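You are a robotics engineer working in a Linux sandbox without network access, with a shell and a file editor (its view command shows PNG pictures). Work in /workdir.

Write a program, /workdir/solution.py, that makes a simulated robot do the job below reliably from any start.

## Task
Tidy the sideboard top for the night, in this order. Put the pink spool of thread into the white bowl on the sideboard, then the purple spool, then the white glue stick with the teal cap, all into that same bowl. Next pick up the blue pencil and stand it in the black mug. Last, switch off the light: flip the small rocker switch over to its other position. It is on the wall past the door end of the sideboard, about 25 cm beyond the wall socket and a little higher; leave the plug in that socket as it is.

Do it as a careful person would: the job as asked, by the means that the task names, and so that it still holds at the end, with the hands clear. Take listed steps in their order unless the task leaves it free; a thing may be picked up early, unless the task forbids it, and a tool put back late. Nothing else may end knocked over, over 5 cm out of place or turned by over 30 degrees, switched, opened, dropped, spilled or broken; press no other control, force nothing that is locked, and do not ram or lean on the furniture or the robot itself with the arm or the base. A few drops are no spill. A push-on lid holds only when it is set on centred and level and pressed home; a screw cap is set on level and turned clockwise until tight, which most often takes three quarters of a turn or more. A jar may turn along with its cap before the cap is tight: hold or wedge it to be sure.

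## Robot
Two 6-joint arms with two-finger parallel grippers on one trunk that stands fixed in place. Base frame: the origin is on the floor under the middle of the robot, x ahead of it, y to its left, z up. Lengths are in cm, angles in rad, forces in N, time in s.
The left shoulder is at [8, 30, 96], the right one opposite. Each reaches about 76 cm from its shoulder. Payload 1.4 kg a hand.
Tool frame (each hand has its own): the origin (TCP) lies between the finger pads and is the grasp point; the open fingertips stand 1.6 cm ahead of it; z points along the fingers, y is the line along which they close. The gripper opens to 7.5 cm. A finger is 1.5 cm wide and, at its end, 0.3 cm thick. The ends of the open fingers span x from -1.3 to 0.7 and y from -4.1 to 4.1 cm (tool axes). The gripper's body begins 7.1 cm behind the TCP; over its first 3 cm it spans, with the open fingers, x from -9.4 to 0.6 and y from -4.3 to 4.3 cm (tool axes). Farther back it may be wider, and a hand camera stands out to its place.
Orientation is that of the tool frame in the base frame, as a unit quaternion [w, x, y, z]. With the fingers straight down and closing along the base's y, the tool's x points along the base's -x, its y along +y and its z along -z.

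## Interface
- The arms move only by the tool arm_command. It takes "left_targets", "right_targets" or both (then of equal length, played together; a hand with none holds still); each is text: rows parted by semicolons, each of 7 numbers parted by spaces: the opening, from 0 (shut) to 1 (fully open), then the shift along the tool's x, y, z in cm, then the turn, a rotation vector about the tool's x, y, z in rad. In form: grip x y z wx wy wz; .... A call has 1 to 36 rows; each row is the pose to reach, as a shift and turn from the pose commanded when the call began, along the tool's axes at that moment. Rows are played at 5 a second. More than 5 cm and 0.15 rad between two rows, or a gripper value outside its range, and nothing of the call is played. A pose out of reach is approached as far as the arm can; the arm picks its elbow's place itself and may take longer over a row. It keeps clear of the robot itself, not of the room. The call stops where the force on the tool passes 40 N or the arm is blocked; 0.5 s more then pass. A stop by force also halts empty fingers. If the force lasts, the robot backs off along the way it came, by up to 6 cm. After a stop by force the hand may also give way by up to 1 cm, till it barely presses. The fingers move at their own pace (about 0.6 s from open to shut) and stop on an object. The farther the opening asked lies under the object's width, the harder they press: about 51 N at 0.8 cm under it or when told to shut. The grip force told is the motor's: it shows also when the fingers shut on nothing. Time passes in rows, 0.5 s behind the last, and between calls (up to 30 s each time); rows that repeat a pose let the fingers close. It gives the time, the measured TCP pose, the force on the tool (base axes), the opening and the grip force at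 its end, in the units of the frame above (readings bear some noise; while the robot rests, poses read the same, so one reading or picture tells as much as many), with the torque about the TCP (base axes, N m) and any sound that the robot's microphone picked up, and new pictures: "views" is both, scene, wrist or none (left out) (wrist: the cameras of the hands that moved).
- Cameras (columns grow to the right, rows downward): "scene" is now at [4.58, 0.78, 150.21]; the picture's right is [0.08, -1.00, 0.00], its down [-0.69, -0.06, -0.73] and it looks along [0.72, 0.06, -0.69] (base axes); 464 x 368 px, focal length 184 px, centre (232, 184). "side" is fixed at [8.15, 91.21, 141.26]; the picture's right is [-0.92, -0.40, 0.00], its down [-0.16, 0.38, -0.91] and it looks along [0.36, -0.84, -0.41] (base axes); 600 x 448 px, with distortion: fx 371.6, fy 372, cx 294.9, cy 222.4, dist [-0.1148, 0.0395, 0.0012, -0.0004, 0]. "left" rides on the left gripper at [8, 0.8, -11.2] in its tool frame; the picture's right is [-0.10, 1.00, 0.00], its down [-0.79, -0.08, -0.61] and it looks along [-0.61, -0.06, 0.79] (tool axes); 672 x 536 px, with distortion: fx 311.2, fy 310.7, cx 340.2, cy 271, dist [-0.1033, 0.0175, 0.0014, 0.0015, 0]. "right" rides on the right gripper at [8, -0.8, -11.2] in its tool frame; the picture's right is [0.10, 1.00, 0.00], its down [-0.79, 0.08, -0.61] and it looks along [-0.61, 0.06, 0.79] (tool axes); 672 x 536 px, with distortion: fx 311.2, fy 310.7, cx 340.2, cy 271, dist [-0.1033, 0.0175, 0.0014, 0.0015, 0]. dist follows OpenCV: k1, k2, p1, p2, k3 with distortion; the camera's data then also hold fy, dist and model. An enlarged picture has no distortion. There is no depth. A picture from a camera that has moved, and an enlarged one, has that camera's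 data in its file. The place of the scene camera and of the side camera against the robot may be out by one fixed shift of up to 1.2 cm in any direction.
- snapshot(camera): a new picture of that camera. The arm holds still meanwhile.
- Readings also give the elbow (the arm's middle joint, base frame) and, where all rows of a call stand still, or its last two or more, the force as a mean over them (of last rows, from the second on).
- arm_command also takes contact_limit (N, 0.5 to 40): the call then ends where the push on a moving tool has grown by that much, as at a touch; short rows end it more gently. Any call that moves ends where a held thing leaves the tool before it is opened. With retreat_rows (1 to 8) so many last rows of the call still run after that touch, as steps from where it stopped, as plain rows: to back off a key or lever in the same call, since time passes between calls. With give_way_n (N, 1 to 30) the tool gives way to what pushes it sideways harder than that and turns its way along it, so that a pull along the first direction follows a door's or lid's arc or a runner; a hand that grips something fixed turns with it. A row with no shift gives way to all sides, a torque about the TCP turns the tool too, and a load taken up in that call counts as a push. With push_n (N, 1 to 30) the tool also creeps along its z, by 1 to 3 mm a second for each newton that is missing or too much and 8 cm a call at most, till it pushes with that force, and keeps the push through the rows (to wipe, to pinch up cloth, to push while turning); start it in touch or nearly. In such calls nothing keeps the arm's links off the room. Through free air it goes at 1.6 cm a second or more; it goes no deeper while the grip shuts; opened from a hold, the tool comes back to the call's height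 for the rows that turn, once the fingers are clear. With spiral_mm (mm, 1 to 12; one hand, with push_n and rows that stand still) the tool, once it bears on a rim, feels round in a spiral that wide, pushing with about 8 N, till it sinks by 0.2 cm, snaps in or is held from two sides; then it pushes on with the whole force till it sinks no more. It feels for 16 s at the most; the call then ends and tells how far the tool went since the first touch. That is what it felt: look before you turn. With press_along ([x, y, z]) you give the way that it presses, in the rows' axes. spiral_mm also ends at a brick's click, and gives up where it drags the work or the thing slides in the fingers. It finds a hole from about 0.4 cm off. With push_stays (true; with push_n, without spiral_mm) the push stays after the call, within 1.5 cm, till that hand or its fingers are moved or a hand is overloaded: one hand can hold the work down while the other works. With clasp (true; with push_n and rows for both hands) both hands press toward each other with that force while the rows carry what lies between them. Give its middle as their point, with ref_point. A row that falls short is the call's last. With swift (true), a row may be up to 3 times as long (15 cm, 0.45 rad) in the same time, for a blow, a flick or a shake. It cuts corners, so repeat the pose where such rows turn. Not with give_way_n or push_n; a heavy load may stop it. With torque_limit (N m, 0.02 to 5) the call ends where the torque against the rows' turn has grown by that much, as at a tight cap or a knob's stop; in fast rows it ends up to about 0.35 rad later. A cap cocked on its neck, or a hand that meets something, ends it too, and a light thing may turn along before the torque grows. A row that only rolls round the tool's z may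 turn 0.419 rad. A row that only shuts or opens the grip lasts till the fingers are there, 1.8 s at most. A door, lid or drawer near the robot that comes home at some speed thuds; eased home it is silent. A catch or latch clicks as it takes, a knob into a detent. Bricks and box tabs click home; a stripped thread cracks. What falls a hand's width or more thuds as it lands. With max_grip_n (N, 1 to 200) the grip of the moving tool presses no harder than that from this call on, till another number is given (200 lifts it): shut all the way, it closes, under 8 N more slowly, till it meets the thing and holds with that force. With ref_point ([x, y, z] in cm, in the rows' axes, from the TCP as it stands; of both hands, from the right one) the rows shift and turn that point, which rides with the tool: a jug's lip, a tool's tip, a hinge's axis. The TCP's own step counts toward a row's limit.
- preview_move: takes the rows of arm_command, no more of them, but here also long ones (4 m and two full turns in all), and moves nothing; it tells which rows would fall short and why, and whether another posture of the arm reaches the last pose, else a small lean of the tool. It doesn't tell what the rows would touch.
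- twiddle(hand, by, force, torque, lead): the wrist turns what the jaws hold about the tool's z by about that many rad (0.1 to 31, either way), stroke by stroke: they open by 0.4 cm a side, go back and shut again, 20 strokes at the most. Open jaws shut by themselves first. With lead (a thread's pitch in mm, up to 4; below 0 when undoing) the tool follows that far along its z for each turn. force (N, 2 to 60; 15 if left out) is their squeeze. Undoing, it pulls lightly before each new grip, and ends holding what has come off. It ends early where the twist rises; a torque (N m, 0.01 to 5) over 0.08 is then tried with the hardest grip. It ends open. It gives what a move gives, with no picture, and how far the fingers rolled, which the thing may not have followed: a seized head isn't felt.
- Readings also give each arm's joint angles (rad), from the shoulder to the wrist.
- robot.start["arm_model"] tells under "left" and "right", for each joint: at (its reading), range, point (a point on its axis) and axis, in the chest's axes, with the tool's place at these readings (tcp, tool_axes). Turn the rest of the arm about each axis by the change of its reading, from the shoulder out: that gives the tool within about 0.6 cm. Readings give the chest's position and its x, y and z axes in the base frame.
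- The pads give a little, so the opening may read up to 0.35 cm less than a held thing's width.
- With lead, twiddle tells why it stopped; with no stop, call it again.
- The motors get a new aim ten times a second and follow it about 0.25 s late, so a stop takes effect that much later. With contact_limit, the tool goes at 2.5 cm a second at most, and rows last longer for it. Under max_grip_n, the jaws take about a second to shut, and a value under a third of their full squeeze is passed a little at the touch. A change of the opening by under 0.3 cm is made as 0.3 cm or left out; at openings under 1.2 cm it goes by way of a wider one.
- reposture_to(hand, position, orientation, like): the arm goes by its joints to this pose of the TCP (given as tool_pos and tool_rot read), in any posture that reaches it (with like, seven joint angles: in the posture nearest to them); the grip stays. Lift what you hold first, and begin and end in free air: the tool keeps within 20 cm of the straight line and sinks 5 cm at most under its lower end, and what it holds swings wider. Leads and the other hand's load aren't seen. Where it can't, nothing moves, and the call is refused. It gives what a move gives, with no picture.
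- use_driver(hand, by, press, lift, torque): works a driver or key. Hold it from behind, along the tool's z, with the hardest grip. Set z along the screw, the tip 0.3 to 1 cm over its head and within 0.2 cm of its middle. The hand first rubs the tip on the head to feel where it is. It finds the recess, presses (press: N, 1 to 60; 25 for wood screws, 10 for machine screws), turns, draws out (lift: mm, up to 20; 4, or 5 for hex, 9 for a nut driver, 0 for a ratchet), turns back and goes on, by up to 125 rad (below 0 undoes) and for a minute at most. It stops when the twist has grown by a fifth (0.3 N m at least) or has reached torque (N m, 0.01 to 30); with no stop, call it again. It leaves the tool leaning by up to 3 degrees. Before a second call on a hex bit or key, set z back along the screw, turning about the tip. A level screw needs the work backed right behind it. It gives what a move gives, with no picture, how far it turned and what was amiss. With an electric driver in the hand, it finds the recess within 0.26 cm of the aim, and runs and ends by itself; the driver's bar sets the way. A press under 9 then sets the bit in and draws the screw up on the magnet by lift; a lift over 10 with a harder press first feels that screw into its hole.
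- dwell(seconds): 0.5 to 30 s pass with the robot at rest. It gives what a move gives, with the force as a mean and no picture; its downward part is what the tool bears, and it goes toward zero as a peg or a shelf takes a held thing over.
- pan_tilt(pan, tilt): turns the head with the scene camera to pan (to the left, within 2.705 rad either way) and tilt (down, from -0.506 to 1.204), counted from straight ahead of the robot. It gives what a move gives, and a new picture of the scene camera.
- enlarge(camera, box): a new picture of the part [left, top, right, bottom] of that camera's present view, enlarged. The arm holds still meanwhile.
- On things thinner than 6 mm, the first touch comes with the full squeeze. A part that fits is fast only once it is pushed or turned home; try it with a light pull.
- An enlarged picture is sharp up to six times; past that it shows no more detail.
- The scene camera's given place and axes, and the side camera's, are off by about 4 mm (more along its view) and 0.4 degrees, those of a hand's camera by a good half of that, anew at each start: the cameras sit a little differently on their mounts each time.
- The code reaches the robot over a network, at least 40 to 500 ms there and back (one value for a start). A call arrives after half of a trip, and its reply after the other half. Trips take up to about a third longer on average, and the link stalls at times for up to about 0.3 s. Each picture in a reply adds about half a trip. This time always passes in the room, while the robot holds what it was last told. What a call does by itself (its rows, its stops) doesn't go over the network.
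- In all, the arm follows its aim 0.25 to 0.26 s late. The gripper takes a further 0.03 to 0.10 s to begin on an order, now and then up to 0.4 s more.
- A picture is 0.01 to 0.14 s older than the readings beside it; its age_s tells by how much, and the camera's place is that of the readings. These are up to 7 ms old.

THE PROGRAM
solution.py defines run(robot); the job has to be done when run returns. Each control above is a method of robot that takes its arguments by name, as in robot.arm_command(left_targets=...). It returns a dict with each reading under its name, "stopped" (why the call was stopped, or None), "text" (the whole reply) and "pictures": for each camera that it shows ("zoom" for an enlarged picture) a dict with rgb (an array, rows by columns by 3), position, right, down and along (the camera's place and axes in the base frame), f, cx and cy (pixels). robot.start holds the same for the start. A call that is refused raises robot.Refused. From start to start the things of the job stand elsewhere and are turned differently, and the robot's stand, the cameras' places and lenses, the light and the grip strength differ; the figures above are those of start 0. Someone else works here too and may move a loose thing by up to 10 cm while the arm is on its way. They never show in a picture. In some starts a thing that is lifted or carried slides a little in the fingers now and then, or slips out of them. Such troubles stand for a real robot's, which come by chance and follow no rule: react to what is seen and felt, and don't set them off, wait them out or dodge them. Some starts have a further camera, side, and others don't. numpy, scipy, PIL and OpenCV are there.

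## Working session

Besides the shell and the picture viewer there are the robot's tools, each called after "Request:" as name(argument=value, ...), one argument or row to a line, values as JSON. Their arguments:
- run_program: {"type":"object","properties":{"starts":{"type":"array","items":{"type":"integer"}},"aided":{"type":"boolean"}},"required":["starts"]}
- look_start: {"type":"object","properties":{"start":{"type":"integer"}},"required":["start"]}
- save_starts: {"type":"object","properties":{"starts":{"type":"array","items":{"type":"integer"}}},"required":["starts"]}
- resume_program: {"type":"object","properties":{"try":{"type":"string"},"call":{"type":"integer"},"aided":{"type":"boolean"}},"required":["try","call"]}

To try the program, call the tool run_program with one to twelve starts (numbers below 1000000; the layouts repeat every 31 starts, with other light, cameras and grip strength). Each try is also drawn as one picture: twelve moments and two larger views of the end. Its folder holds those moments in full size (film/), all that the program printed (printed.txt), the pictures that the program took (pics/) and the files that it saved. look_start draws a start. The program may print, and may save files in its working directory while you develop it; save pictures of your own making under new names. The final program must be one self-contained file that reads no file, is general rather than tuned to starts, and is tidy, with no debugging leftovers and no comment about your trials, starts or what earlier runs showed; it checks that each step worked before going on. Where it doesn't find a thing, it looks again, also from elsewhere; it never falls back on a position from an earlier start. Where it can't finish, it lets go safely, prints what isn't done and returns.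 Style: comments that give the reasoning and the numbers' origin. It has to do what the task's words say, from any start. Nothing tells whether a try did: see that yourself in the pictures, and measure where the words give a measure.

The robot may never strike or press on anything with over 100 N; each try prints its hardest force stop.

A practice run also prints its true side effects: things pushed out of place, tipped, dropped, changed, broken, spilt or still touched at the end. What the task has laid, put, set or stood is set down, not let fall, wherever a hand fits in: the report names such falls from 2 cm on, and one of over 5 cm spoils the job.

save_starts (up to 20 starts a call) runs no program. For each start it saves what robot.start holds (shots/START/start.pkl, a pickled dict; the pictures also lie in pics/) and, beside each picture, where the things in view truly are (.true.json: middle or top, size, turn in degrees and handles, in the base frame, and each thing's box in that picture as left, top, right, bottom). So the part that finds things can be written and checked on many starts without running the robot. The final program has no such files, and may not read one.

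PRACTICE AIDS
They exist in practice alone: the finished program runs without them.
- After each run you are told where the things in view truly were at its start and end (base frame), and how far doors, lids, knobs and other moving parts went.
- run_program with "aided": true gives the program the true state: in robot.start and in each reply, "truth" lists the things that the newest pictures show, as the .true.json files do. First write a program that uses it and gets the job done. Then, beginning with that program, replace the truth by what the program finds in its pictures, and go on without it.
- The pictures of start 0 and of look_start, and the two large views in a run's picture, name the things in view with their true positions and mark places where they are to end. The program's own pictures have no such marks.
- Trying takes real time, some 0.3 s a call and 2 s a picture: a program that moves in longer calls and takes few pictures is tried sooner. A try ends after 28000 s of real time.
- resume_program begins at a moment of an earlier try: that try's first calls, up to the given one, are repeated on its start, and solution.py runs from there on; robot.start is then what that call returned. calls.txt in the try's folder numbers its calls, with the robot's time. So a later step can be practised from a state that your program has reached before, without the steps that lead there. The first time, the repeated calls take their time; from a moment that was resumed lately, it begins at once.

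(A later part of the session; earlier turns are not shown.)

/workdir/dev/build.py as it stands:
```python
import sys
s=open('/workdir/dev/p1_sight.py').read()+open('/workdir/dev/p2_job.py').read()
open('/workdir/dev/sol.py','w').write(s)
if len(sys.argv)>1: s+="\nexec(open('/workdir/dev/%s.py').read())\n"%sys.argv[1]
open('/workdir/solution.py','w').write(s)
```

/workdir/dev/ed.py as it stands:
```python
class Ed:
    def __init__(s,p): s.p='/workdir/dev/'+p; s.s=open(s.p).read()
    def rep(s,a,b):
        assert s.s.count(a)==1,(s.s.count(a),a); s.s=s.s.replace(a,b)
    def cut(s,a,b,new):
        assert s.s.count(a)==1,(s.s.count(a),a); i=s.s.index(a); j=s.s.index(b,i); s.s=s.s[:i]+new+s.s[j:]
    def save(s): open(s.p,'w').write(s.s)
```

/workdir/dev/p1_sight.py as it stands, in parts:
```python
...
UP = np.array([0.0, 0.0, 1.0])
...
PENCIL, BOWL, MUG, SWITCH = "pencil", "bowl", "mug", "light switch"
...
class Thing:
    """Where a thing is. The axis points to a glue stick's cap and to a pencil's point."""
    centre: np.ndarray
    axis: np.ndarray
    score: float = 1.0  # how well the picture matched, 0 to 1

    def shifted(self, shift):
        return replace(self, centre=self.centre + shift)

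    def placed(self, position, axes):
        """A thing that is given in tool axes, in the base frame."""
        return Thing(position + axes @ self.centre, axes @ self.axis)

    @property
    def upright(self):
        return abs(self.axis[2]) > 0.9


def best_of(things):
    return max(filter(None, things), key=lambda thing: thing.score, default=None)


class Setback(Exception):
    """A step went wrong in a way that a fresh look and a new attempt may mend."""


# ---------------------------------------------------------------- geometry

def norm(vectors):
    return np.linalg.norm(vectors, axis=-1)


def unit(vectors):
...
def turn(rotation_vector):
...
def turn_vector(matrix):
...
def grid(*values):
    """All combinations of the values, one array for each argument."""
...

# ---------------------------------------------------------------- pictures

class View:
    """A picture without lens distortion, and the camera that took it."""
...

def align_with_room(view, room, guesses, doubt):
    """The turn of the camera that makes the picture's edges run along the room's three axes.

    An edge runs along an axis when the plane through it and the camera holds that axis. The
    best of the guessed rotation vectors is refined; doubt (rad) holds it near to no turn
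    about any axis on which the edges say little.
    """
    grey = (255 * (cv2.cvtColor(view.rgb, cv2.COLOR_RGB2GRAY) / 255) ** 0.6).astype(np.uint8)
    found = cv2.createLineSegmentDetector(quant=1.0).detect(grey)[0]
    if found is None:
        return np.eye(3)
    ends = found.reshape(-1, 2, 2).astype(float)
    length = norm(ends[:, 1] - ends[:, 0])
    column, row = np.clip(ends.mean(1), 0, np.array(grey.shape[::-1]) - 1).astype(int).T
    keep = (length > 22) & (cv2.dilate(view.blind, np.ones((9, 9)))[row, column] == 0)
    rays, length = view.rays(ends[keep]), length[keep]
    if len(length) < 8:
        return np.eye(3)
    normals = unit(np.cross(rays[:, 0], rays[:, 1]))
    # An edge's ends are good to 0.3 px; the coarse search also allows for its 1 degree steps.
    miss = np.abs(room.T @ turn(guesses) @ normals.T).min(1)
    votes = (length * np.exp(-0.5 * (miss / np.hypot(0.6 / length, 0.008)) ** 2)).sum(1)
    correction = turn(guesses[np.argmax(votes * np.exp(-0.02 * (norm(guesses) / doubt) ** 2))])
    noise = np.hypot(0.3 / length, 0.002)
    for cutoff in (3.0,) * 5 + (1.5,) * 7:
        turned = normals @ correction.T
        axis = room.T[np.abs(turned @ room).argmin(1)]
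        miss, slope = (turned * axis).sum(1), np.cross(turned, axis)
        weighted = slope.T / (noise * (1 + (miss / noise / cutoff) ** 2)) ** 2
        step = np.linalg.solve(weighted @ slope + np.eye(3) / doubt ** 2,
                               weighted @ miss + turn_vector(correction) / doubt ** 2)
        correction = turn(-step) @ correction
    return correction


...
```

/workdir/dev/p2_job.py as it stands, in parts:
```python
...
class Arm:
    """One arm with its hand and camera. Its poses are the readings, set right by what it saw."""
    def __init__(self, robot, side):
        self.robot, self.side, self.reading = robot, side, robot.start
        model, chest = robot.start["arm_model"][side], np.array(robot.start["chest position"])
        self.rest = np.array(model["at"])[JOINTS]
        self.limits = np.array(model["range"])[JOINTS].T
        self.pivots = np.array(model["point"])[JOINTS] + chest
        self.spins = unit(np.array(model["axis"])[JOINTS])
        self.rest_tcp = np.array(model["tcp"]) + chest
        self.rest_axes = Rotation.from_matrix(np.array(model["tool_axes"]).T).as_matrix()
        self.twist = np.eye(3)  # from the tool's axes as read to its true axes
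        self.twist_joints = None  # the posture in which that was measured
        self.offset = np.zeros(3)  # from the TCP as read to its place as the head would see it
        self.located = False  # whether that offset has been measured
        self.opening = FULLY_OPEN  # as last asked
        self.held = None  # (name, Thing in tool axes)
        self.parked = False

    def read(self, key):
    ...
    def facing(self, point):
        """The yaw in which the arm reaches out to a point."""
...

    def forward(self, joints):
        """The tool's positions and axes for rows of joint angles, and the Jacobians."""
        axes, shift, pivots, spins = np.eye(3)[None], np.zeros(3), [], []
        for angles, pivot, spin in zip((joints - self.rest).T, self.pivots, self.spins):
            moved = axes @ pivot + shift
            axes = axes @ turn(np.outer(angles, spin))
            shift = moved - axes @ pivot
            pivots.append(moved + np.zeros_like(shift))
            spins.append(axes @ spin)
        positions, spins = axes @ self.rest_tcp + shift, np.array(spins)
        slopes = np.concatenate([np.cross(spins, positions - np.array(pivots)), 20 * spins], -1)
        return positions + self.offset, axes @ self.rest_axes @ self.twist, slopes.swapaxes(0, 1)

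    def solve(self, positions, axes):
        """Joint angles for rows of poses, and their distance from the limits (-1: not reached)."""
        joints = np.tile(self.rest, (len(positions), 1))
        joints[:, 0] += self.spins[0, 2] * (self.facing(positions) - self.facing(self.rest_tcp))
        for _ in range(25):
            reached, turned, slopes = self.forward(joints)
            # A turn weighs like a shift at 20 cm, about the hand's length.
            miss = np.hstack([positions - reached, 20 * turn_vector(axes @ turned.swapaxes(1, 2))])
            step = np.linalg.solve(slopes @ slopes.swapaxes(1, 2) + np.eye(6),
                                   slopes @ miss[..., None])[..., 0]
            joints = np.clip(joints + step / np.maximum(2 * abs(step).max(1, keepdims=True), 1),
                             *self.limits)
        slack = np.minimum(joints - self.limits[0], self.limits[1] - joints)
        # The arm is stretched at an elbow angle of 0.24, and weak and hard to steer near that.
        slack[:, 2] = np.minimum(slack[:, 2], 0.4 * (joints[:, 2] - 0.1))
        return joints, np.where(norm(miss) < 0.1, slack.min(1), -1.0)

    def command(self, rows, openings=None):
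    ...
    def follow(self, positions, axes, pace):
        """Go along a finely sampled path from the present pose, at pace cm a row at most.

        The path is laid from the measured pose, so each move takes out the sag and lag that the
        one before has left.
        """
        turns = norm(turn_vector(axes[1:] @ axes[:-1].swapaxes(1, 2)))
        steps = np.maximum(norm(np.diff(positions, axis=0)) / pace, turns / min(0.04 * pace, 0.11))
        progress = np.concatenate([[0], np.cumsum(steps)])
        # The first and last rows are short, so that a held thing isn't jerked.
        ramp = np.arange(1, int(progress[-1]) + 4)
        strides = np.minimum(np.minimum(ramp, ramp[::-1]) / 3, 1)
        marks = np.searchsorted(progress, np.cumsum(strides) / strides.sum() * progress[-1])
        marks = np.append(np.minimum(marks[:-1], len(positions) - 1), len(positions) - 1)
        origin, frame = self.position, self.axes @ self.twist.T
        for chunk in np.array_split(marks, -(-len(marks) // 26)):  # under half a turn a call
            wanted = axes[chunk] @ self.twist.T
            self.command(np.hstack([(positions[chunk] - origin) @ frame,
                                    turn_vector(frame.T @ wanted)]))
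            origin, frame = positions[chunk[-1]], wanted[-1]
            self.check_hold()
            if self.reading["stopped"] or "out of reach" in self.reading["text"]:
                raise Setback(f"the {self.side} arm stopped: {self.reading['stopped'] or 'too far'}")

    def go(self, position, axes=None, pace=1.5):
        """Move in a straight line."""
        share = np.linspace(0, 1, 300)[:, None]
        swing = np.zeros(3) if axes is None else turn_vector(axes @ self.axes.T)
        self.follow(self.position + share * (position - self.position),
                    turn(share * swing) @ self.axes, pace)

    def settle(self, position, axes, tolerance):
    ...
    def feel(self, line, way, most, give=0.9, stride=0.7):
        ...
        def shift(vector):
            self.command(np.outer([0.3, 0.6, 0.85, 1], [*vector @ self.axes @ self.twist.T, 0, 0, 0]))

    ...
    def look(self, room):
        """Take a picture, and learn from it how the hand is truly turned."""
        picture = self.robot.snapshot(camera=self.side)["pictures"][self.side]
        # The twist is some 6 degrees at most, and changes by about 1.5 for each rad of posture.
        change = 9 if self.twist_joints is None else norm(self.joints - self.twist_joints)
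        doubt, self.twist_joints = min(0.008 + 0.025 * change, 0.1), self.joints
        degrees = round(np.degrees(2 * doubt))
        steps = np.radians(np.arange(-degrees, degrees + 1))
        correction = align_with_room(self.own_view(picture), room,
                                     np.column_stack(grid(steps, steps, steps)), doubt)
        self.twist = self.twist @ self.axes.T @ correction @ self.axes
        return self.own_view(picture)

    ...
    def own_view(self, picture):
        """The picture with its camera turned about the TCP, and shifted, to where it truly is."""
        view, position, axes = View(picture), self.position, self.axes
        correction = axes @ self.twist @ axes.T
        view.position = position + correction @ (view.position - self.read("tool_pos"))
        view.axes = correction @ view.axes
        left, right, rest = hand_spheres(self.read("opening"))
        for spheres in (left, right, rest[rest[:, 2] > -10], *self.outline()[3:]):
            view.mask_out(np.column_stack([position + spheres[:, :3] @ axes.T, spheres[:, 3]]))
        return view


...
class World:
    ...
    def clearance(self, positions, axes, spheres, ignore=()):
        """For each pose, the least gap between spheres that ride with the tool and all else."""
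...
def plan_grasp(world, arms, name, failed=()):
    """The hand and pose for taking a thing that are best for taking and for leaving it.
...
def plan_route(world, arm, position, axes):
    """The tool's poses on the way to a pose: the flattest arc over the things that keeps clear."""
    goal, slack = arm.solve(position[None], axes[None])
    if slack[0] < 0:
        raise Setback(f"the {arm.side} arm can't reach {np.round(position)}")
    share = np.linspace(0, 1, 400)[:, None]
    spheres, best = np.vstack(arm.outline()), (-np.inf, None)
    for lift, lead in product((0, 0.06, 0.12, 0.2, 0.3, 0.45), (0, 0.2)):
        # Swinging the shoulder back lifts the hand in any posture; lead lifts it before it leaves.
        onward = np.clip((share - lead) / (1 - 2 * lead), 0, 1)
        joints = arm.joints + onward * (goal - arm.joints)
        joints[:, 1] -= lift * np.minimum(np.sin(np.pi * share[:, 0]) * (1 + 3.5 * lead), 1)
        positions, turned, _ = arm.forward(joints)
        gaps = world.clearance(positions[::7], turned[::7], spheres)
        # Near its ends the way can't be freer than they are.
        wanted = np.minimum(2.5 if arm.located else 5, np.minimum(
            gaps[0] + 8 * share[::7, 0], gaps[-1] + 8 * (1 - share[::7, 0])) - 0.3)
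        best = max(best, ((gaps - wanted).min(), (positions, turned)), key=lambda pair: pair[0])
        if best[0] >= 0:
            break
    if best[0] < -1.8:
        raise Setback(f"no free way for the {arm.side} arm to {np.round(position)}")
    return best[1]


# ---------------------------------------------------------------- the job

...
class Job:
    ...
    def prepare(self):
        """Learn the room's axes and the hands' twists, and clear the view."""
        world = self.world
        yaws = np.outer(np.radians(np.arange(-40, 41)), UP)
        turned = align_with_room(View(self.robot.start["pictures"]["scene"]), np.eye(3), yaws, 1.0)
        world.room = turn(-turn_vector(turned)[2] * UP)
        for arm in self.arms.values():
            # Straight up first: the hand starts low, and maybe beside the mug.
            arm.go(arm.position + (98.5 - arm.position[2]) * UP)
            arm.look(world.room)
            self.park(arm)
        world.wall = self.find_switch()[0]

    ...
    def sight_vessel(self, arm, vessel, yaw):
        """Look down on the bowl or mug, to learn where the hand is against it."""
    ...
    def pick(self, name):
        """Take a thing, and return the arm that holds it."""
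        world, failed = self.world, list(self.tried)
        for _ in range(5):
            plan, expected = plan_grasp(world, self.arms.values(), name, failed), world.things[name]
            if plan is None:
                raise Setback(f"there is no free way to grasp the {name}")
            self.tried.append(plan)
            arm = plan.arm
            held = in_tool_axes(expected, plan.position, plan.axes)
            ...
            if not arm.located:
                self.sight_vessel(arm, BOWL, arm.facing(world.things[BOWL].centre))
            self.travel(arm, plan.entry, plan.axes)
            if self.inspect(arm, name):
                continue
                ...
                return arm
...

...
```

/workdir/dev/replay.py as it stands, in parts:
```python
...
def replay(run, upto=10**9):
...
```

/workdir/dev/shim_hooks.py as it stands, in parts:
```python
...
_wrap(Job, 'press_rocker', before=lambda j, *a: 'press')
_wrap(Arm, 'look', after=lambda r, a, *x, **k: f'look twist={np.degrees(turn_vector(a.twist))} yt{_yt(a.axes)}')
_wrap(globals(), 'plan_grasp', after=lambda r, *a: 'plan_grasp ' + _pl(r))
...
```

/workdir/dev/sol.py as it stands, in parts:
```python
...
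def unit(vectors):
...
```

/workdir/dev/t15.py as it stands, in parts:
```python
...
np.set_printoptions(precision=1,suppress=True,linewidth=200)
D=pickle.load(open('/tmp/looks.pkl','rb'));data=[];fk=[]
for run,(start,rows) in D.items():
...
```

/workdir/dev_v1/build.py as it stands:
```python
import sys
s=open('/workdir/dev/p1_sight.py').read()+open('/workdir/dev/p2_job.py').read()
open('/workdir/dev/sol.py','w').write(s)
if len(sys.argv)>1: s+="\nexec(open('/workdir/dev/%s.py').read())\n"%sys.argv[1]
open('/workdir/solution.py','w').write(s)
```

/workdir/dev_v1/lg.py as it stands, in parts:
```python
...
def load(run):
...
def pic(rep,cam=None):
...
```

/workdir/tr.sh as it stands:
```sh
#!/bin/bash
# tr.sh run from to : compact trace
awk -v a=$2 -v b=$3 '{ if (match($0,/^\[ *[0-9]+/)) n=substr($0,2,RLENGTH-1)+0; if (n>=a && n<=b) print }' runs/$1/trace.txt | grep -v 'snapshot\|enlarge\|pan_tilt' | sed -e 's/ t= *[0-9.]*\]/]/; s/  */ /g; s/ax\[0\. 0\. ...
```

```bash
cd /workdir/dev; python3 - <<'EOF'
from ed import Ed
e=Ed('p2_job.py')
e.rep('''        self.twist = np.eye(3)  # from the tool's axes as read to its true axes
        self.twist_joints = None  # the posture in which that was measured
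''','''        # The hand is truly turned by several degrees, as if each joint read a little off.
        self.bias = np.zeros(6)
        self.doubt = np.diag(np.radians([0.7, 2.2, 2.2, 2.2, 1.5, 3.0]) ** 2)  # its covariance
''')
e.cut('''    @property
    def axes(self):''','''    @property
    def joints''','''    @property
    def read_axes(self):
        w, x, y, z = self.read("tool_rot")
        return Rotation.from_quat([x, y, z, w]).as_matrix()

    @property
    def joint_axes(self):
        return self.chain(self.joints[None])[3][0]

    @property
    def twist(self):
        """The turn from the tool's axes as read to its true axes."""
        return turn(self.bias @ self.joint_axes)

    @property
    def axes(self):
        return self.twist @ self.read_axes

''')
e.cut('''    def forward(self, joints):''','''    def solve(''','''    def chain(self, joints):
        """For rows of joint angles: the TCP, the tool's axes as read, the joints' pivots and axes."""
        axes, shift, pivots, spins = np.eye(3)[None], np.zeros(3), [], []
        for angles, pivot, spin in zip((joints - self.rest).T, self.pivots, self.spins):
            moved = axes @ pivot + shift
            axes = axes @ turn(np.outer(angles, spin))
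            shift = moved - axes @ pivot
            pivots.append(moved + self.offset + np.zeros_like(shift))
            spins.append(axes @ spin)
        return (axes @ self.rest_tcp + shift + self.offset, axes @ self.rest_axes,
                np.stack(pivots, 1), np.stack(spins, 1))

    def forward(self, joints):
        """The tool's true positions and axes for rows of joint angles, and the Jacobians."""
        positions, axes, pivots, spins = self.chain(joints)
        slopes = np.concatenate([np.cross(spins, positions[:, None] - pivots), 20 * spins], -1)
        return positions, turn(self.bias @ spins) @ axes, slopes

''')
e.rep('''        """Go along a finely sampled path from the present pose, at pace cm a row at most.

        The path is laid from the measured pose, so each move takes out the sag and lag that the
        one before has left.
''','''        """Go along a finely sampled path (axes as read), at pace cm a row at most.

        The path is laid from the measured pose, so each move takes out the sag and lag that the
        one before has left.
''')
e.rep('''        origin, frame = self.position, self.axes @ self.twist.T
''','''        origin, frame = self.position, self.read_axes
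''')
e.rep('''            wanted = axes[chunk] @ self.twist.T
            self.command(np.hstack([(positions[chunk] - origin) @ frame,
                                    turn_vector(frame.T @ wanted)]))
            origin, frame = positions[chunk[-1]], wanted[-1]
''','''            self.command(np.hstack([(positions[chunk] - origin) @ frame,
                                    turn_vector(frame.T @ axes[chunk])]))
            origin, frame = positions[chunk[-1]], axes[chunk[-1]]
''')
e.rep('''        swing = np.zeros(3) if axes is None else turn_vector(axes @ self.axes.T)
        self.follow(self.position + share * (position - self.position),
                    turn(share * swing) @ self.axes, pace)
''','''        swing = np.zeros(3) if axes is None else turn_vector(self.axes.T @ axes)
        self.follow(self.position + share * (position - self.position),
                    self.read_axes @ turn(share * swing), pace)
''')
e.rep("[*vector @ self.axes @ self.twist.T, 0, 0, 0]","[*vector @ self.read_axes, 0, 0, 0]")
e.cut('''        """Take a picture, and learn from it how the hand is truly turned."""''','''        return self.own_view(picture)''','''        """Take a picture, and learn from it how the hand is truly turned (a Kalman filter)."""
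        picture = self.robot.snapshot(camera=self.side)["pictures"][self.side]
        # The joints' play and friction change their bias by some 0.3 degrees from look to look.
        doubt, spins = self.doubt + np.radians(0.3) ** 2 * np.eye(6), self.joint_axes
        spread = spins.T @ doubt @ spins
        steps = [np.radians(np.arange(-most, most + 1))
                 for most in np.ceil(2.5 * np.degrees(np.sqrt(spread.diagonal())))]
        correction, noise = align_with_room(self.own_view(picture), room,
                                            np.column_stack(grid(*steps)), spread)
        gain = doubt @ spins @ np.linalg.inv(spread + noise)
        self.bias, self.doubt = self.bias + gain @ correction, doubt - gain @ spins.T @ doubt
''')
e.rep('''        correction = axes @ self.twist @ axes.T
        view.position = position + correction @ (view.position - self.read("tool_pos"))
        view.axes = correction @ view.axes
''','''        view.position = position + self.twist @ (view.position - self.read("tool_pos"))
        view.axes = self.twist @ view.axes
''')
e.rep('''        best = max(best, ((gaps - wanted).min(), (positions, turned)), key=lambda pair: pair[0])
''','''        best = max(best, ((gaps - wanted).min(), joints), key=lambda pair: pair[0])
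''')
e.rep('''        positions, turned, _ = arm.forward(joints)
        gaps = world.clearance(positions[::7], turned[::7], spheres)
''','''        gaps = world.clearance(*arm.forward(joints[::7])[:2], spheres)
''')
e.rep('''    return best[1]


# ---------------------------------------------------------------- the job''','''    return arm.chain(best[1])[:2]


# ---------------------------------------------------------------- the job''')
e.rep('''        turned = align_with_room(View(self.robot.start["pictures"]["scene"]), np.eye(3), yaws, 1.0)
        world.room = turn(-turn_vector(turned)[2] * UP)
''','''        view = View(self.robot.start["pictures"]["scene"])
        world.room = turn(-align_with_room(view, np.eye(3), yaws, np.eye(3))[0] * UP)
''')
e.rep('''        for _ in range(5):
            plan, expected = plan_grasp(''','''        for _ in range(7):
            plan, expected = plan_grasp(''')
e.rep('''                self.sight_vessel(arm, BOWL, arm.facing(world.things[BOWL].centre))
''','''                self.sight_vessel(arm, BOWL, arm.facing(world.things[BOWL].centre))
                continue
''')
e.save()
e=Ed('p1_sight.py')
e.cut('def align_with_room(','    grey = (255','''def align_with_room(view, room, guesses, spread):
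    """The turn of the camera that makes the picture's edges run along the room's three axes.

    An edge runs along an axis when the plane through it and the camera holds that axis. The
    best of the guessed rotation vectors is refined, and returned with its covariance. Spread
    is the covariance beforehand; it holds the turn down about axes on which edges say little.
    """
    nothing_learnt, stiffness = (np.zeros(3), np.eye(3)), np.linalg.inv(spread)
''')
e.rep('''    if found is None:
        return np.eye(3)
''','''    if found is None:
        return nothing_learnt
''')
e.rep('''    if len(length) < 8:
        return np.eye(3)
''','''    if len(length) < 8:
        return nothing_learnt
''')
e.rep('''    correction = turn(guesses[np.argmax(votes * np.exp(-0.02 * (norm(guesses) / doubt) ** 2))])
''','''    votes *= np.exp(-0.02 * (guesses @ stiffness * guesses).sum(1))
    correction = turn(guesses[votes.argmax()])
''')
e.rep('''        step = np.linalg.solve(weighted @ slope + np.eye(3) / doubt ** 2,
                               weighted @ miss + turn_vector(correction) / doubt ** 2)
        correction = turn(-step) @ correction
    return correction
''','''        step = np.linalg.solve(weighted @ slope + stiffness,
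                               weighted @ miss + stiffness @ turn_vector(correction))
        correction = turn(-step) @ correction
    # However many edges agree, the lens and the mount leave some 0.15 degrees.
    return (turn_vector(correction),
            np.linalg.inv(weighted @ slope + np.eye(3)) + np.radians(0.15) ** 2 * np.eye(3))
''')
e.save()
EOF
sed -i "s/twist={np.degrees(turn_vector(a.twist))}/twist={np.degrees(turn_vector(a.twist) @ a.read_axes)} bias={np.round(np.degrees(a.bias), 1)}/" shim_hooks.py
cd ..; python3 dev/build.py shim; cd dev; cat > t16.py <<'EOF'
# run the new twist filter over logged looks
from replay import *
from sol import *
import sol
np.set_printoptions(precision=1,suppress=True,linewidth=200)
D=pickle.load(open('/tmp/looks.pkl','rb'));I=[];P=[]
for run,(start,rows) in list(D.items())[int(sys.argv[1])::2]:
    L,st=replay(run)
    class Rob:
        def snapshot(s,camera): return {'pictures':{camera:pic(L[s.n][2])}}
    rb=Rob();rb.start=start;arms={s:Arm(rb,s) for s in('left','right')};o=''
    for r in rows:
        n=r['n']
        if n not in st: continue
        a=arms[r['side']];d=st[n]['arms'][r['side']];a.reading=r['r'];a.held=d['held'] and (d['held'][0],Thing(*d['held'][1]));a.opening=d['opening'];rb.n=n
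        before=turn_vector(a.twist);first=not a.bias.any();a.look(st[n]['room']);after=turn_vector(a.twist)
        diff=np.degrees(norm(after@a.read_axes-r['tw']));inn=np.degrees(norm(after-before));P.append(diff)
        if not first: I.append(inn)
        if diff>.6 or (inn>1.5 and not first): o+=f' [{n}{r["side"][0]} diff {diff:.1f} innov {inn:.1f}]'
    print(run[2:],o)
print('innov',np.percentile(I,(50,90,99,100)),'diff',np.percentile(P,(50,90)))
EOF
python3 t16.py 0 > /tmp/a.txt 2>&1 & python3 t16.py 1 > /tmp/b.txt 2>&1; wait; cat /tmp/a.txt /tmp/b.txt
```

```text
9_start1 
9_start2  [20r diff 1.2 innov 0.2] [28r diff 3.4 innov 0.1]
9_start8  [118l diff 0.8 innov 0.2]
0_start10 
0_start12 
0_start2  [28r diff 1.4 innov 0.1]
1_start14  [56l diff 7.7 innov 0.1] [58l diff 7.9 innov 0.1] [60l diff 7.4 innov 0.2] [162l diff 2.2 innov 0.4]
1_start16 
1_start18  [16l diff 0.3 innov 3.6] [19l diff 3.9 innov 3.0] [22l diff 2.5 innov 0.9] [127l diff 1.3 innov 0.3]
1_start20 
innov [0.3 0.8 1.5 3.6] diff [0.1 0.3]
9_start10  [28r diff 3.8 innov 0.2] [60l diff 1.4 innov 0.1] [121l diff 1.0 innov 0.5]
9_start7  [147r diff 0.1 innov 1.7]
9_start9 
0_start11 
0_start13  [123l diff 1.2 innov 0.6]
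0_start9 
1_start15  [138r diff 0.2 innov 1.5]
1_start17 
1_start19 
1_start9 
innov [0.3 0.7 1.4 1.7] diff [0.1 0.2]
```

```bash
cd /workdir; grep 'look twist\|register' runs/011_start18/trace.txt | cut -c1-110 | head -12; cd dev; cat > t17.py <<'EOF'
from replay import *
from sol import *
import sol
np.set_printoptions(precision=2,suppress=True,linewidth=200)
D=pickle.load(open('/tmp/looks.pkl','rb'));run=sys.argv[1];start,rows=D[run];L,st=replay(run);want=list(map(int,sys.argv[2:]))
class Rob:
    def snapshot(s,camera): return {'pictures':{camera:pic(L[s.n][2])}}
rb=Rob();rb.start=start;arms={s:Arm(rb,s) for s in('left','right')};ims=[]
oa=sol.align_with_room
def al(view,room,g,spread):
    c,nz=oa(view,room,g,spread)
    if rb.n in want:
        print(rb.n,'prior',np.degrees(np.sqrt(spread.diagonal())),'corr',np.degrees(c),'noise',np.degrees(np.sqrt(nz.diagonal())))
        grey = (255 * (cv2.cvtColor(view.rgb, cv2.COLOR_RGB2GRAY) / 255) ** 0.6).astype(np.uint8)
        ends=cv2.createLineSegmentDetector(quant=1.0).detect(grey)[0].reshape(-1,2,2).astype(float);ends=ends[norm(ends[:,1]-ends[:,0])>22]
        rays=view.rays(ends);N=unit(np.cross(rays[:,0],rays[:,1]))
        for cc in (0*c,c):
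            im=view.rgb[...,::-1].copy();m=abs(N@turn(cc).T@room)
            for e,mm in zip(ends,m):
                if view.blind[int(e[:,1].mean()),int(e[:,0].mean())]: continue
                cv2.line(im,*[tuple(map(int,p)) for p in e],[(0,0,255),(0,255,0),(255,0,0)][mm.argmin()] if mm.min()<.012 else (0,255,255),2 if mm.min()<.012 else 1)
            ims.append(im)
    return c,nz
sol.align_with_room=al
for r in rows:
    n=r['n']
    if n>max(want): break
    a=arms[r['side']];d=st[n]['arms'][r['side']];a.reading=r['r'];a.held=d['held'] and (d['held'][0],Thing(*d['held'][1]));a.opening=d['opening'];rb.n=n;a.look(st[n]['room'])
cv2.imwrite('/workdir/m.png',np.vstack([np.hstack(ims[i:i+2]) for i in range(0,len(ims),2)]))
EOF
python3 t17.py 011_start18 16 19
```

```text
[  2 t=   2.4] look twist=[0.86 3.86 1.06] yt(-1, -4) (0.1s)
[  5 t=   8.3] look twist=[ 0.8   4.7  -2.16] yt(3, -5) (0.1s)
[ 14 t=  20.7] look twist=[0.62 4.42 1.26] yt(-25, 30) (0.1s)
[ 14 t=  20.7] register bowl moved=False offset=[ 1.38  1.67 -0.97] (0.0s)
[ 16 t=  25.1] look twist=[ 5.61  2.2  -4.25] yt(-109, 42) (0.1s)
[ 17 t=  25.1] register pink spool moved=False offset=[ 1.3   2.62 -1.76] (0.0s)
[ 19 t=  28.2] look twist=[ 1.41 -0.5   0.12] yt(-92, 32) (0.1s)
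[ 20 t=  28.2] register pink spool moved=True offset=[ 1.3   2.62 -1.76] (0.0s)
[ 22 t=  31.0] look twist=[ 2.58  0.96 -0.02] yt(-80, 19) (0.1s)
[ 23 t=  31.0] register pink spool moved=True offset=[ 1.3   2.62 -0.12] (0.0s)
[ 25 t=  34.3] look twist=[1.32 4.59 0.48] yt(-59, 45) (0.1s)
[ 26 t=  34.3] register pink spool moved=False offset=[ 1.63  1.45 -1.77] (0.0s)
16 prior [0.5  0.56 0.43] corr [2.59 2.74 0.18] noise [0.16 0.16 0.2 ]
19 prior [0.45 0.48 0.46] corr [-1.4  -3.19  0.76] noise [0.28 0.22 0.29]
```

View /workdir/m.png

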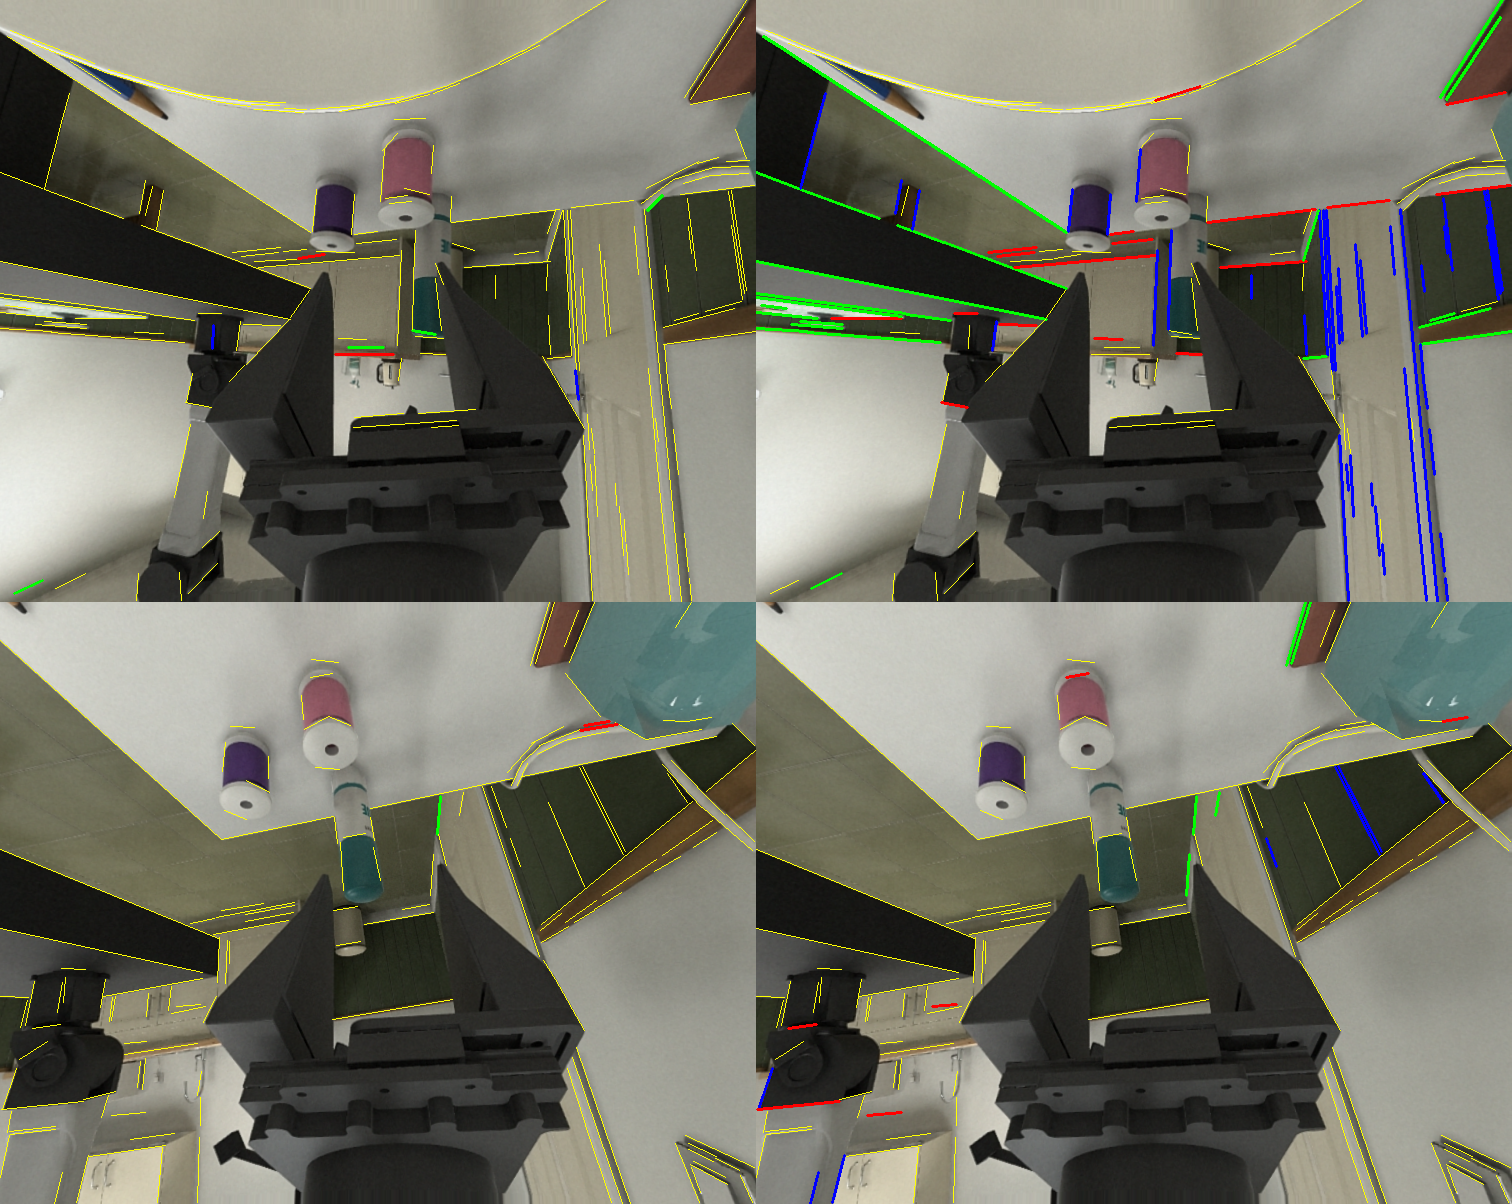

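```bash
cd /workdir; ./tr.sh 011_start18 12 30 | grep -v '^ ' | cut -c1-150; cd dev; python3 - <<'EOF'
from lg import *
L=load('011_start18')
for n in range(13,27):
    r=L[n][2]
    print(n,L[n][0],r.get('t'),r.get('left_joint angles'),r.get('left_tool_pos'),[ (p.get('age_s'),np.round(p['position'],2)) for p in (r.get('pictures') or {}).values()])
print(L[15][2]['text']);print(L[0][2]['arm_model']['left']['range'])
EOF
```

```text
[ 12] survey missing=[]
[ 12] plan_grasp left [47.12 -6.5 83.1 ] yt(-110, 40) $1.94 
[ 12] travel left [49.36 9.49 94.4 ] yt(-25, 30)
[ 13] l rows=21 pos=[49.36 9.79 94.48] F=[ 0. -0. 1.] open=5.21 
[ 14] look twist=[0.62 4.42 1.26] yt(-25, 30) 
[ 14] measure bowl: [49.02 7.33 84.02] s0.85 err[ 0.32 -0.97 1.02] 
[ 14] register bowl moved=False offset=[ 1.38 1.67 -0.97] 
[ 14] travel left [47.12 -6.5 90.1 ] yt(-110, 40)
[ 15] l rows=16 pos=[47.82 -6.66 90.74] F=[ 4. -2. 1.] open=5.21 
[ 16] look twist=[ 5.61 2.2 -4.25] yt(-109, 42) 
[ 16] spool_top None 
[ 17] size_up pink spool: [47.1 -7.74 82.94] s0.93 err[ 1.6 -0.34 0.84] from pink spool: [ 46.89 -10.7 82.15] ax[0. 0. 1.] s0.72 err[ 1.39 -3.3 0.05] 
[ 17] register pink spool moved=False offset=[ 1.3 2.62 -1.76] 
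[ 17] notice True 
[ 17] inspect moved=True pink spool: [47.02 -6.78 82.15] s0.93 err[1.52 0.62 0.05] 
[ 17] plan_grasp left [47.02 -6.48 83.1 ] yt(-90, 30) $0.83 
[ 17] travel left [47.02 -6.48 90.1 ] yt(-90, 30)
[ 18] l rows=6 pos=[46.52 -6.41 88.74] F=[12. -9. 1.] open=5.21 
[ 19] look twist=[ 1.41 -0.5 0.12] yt(-92, 32) 
[ 19] spool_top None 
[ 20] size_up pink spool: None from pink spool: [45.32 -2.96 82.15] s0.60 err[-0.18 4.44 0.05] 
[ 20] register pink spool moved=True offset=[ 1.3 2.62 -1.76] 
[ 20] notice False 
[ 20] inspect moved=True pink spool: [45.32 -2.96 82.15] s0.60 err[-0.18 4.44 0.05] 
[ 20] plan_grasp left [45.27 -2.66 83.1 ] yt(-80, 20) $0.33 
[ 20] travel left [45.27 -2.66 90.1 ] yt(-80, 20)
[ 21] l rows=5 pos=[45.28 -2.7 90.82] F=[-9. 8. -2.] open=5.21 
[ 22] look twist=[ 2.58 0.96 -0.02] yt(-80, 19) 
[ 22] spool_top None 
[ 23] size_up pink spool: [46.9 -7.56 80.51] s0.89 err[ 1.4 -0.16 -1.59] from pink spool: [46.65 -6.18 82.15] ax[0. 0. 1.] s0.81 err[1.15 1.22 0.05] 
[ 23] register pink spool moved=True offset=[ 1.3 2.62 -0.12] 
[ 23] notice False 
[ 23] inspect moved=True pink spool: [46.9 -7.56 82.15] s0.89 err[ 1.4 -0.16 0.05] 
[ 23] plan_grasp left [46.75 -7.3 83.1 ] yt(-60, 50) $1.01 
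[ 23] travel left [46.75 -7.3 90.1 ] yt(-60, 50)
[ 24] l rows=9 pos=[46.78 -7.24 89.14] F=[ 5. -3. 0.] open=5.21 
[ 25] look twist=[1.32 4.59 0.48] yt(-59, 45) 
[ 25] spool_top None 
[ 26] size_up pink spool: [46.56 -6.39 83.8 ] s0.92 err[1.06 1.01 1.7 ] from pink spool: [47.8 -8.63 82.15] ax[0. 0. 1.] s0.68 err[ 2.3 -1.23 0.05] 
[ 26] register pink spool moved=False offset=[ 1.63 1.45 -1.77] 
[ 26] notice False 
[ 26] inspect moved=False pink spool: [46.9 -7.56 82.15] s0.92 err[ 1.4 -0.16 0.05] 
[ 26] descend left [46.75 -7.3 83.1 ] yt(-60, 50) $1.01
[ 27] l rows=4 pos=[46.64 -7.41 88. ] F=[ 4. -6. -1.] open=5.21 
[ 28] l rows=4 pos=[46.89 -7.46 87.15] F=[0. 0. 2.] open=5.21 
[ 29] look twist=[1.42 4.38 0.26] yt(-60, 52) 
[ 30] l rows=6 pos=[46.63 -7.38 84.21] F=[ 1. -1. 1.] open=5.21 
13 arm_command 20.7 [0.443, 0.429, 0.0, 1.506, 0.611, 1.595, 0.016] [49.36, 9.79, 94.48] []
14 snapshot None None None [(0.055, array([37.84, 15.67, 99.26]))]
15 arm_command 25.1 [0.614, 1.114, 0.0, 0.456, 1.274, 0.843, -1.168] [46.44, -8.33, 91.71] []
16 snapshot None None None [(0.037, array([51.09,  4.4 , 93.63]))]
17 enlarge None None None [(0.037, array([50.93,  4.5 , 93.41]))]
18 arm_command 28.2 [0.731, 0.909, 0.0, 0.843, 0.96, 1.213, -0.813] [45.22, -9.03, 90.5] []
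19 snapshot None None None [(0.049, array([45.82,  3.58, 95.87]))]
20 enlarge None None None [(0.056, array([45.92,  3.49, 96.02]))]
21 arm_command 31.0 [0.738, 0.934, 0.0, 0.674, 1.225, 1.384, -0.623] [43.98, -5.32, 92.58] []
22 snapshot None None None [(0.05, array([ 42.33,   5.95, 100.29]))]
23 enlarge None None None [(0.047, array([ 42.33,   5.95, 100.29]))]
24 arm_command 34.3 [0.754, 0.621, 0.0, 1.562, 0.105, 1.398, -0.195] [45.48, -9.86, 89.26] []
25 snapshot None None None [(0.049, array([38.77,  2.14, 90.44]))]
26 enlarge None None None [(0.036, array([38.77,  2.14, 90.43]))]
t: 25.1
left_tool_pos: [46.44, -8.33, 91.71]
left_tool_rot: [0.23, 0.752, 0.54, -0.3]
left_wrist_force: [4.3, -2.5, 0.9]
left_torque: [0.04, 0.03, 0.02]
left_opening: 5.21
left_finger_force: 0.0
left_joint angles: [0.614, 1.114, 0.0, 0.456, 1.274, 0.843, -1.168]
left_elbow: [27.0, 15.21, 107.72]
right_tool_pos: [36.02, -39.95, 101.2]
right_tool_rot: [0.261, 0.158, 0.952, -0.028]
right_wrist_force: [2.3, -0.7, 0.6]
right_torque: [0.0, 0.06, 0.02]
right_opening: 7.49
right_finger_force: 0.1
right_joint angles: [-0.337, -0.148, 0.0, 1.878, 0.88, 1.538, 0.0]
right_elbow: [4.21, -29.39, 122.09]
left joints allow a turn about the tool's z of: [0.873, 0.0]
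chest position: [-0.01, -0.02, 96.01]
chest axes: [[1.0, 0.0, 0.0], [0.0, 1.0, 0.0], [0.0, 0.0, 1.0]]
head pan, tilt: [0.202, 0.949]
[[-2.58309, 3.01942], [-1.53589, 2.05949], [0.0, 0.0], [0.03491, 3.05433], [-1.53589, 1.53589], [0.03491, 3.10669], [-2.05949, 2.05949]]
```

```bash
cd /workdir/dev; cat > t18.py <<'EOF'
from lg import *
from sol import *
import glob,os
out=[]
for d in sorted(glob.glob('/workdir/runs/%s*'%sys.argv[1])):
    run=os.path.basename(d);L=[l for l in load(run) if l[0]!='preview_move'];M={}
    def rel(r,p,s):
        w,x,y,z=r[s+'_tool_rot'];R=Rotation.from_quat([x,y,z,w]).as_matrix()
        return (np.array(p['position'])-r[s+'_tool_pos'])@R, R.T@np.column_stack([p['right'],p['down'],p['along']])
    for s in('left','right'): M[s]=rel(L[0][2],L[0][2]['pictures'][s],s)
    last=L[0][2]
    for n,(name,k,r) in enumerate(L):
        if 'left_tool_pos' in r: prev,last,lk=last,r,k
        if name=='snapshot':
            s=k['camera'];p,A=rel(last,r['pictures'][s],s);e=norm(p-M[s][0]);a=np.degrees(norm(turn_vector(A@M[s][1].T)));out.append((e,a))
            if e>.25: print(run[2:],n,s,'%.2f cm %.1f deg'%(e,a),'elbow',prev[s+'_joint angles'][3],last[s+'_joint angles'][3],'rows',lk.get(s+'_targets','').count(';')+1)
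print(len(out),np.percentile(out,(50,75,90,97,100),axis=0).T)
EOF
python3 t18.py 01
```

```text
1_start14 84 right 0.25 cm 0.2 deg elbow 1.182 0.855 rows 20
1_start18 16 left 0.54 cm 1.1 deg elbow 1.506 0.456 rows 16
290 [[0.07 0.11 0.16 0.19 0.54]
 [0.13 0.17 0.21 0.26 1.07]]
```

```bash
cd /workdir/dev; python3 - <<'EOF'
from ed import Ed
e=Ed('p2_job.py')
e.rep('''        picture = self.robot.snapshot(camera=self.side)["pictures"][self.side]
''','''        for _ in range(4):  # near the stretch the arm goes on swinging after a move
            before, self.reading = self.position, self.robot.dwell(seconds=0.5)
            if norm(self.position - before) < 0.2:
                break
        picture = self.robot.snapshot(camera=self.side)["pictures"][self.side]
''')
e.save()
EOF
cd ..; sed -i "s/snapshot\\\\|enlarge/dwell\\\\|snapshot\\\\|enlarge/" tr.sh; cat tr.sh | tail -1 | cut -c100-220; python3 dev/build.py shim; cat > ov.sh <<'EOF'
#!/bin/bash
# overview of a batch
for d in runs/$1_*; do echo "== ${d#runs/}"; grep 'MOVED\|SETBACK\|STOP\|REFUSED' $d/trace.txt | sed 's/ t= *[0-9.]*\]/]/; s/  */ /g' | cut -c1-130; grep -o 'feel ended [-0-9.]*' $d/trace.txt | cut -d' ' -f3 | tr '\n' ' '; echo; done
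EOF
chmod +x ov.sh
```

```text
rint }' runs/$1/trace.txt | grep -v 'dwell\|snapshot\|enlarge\|pan_tilt' | sed -e 's/ t= *[0-9.]*\]/]/; s/  */ /g; s/ax\[
```

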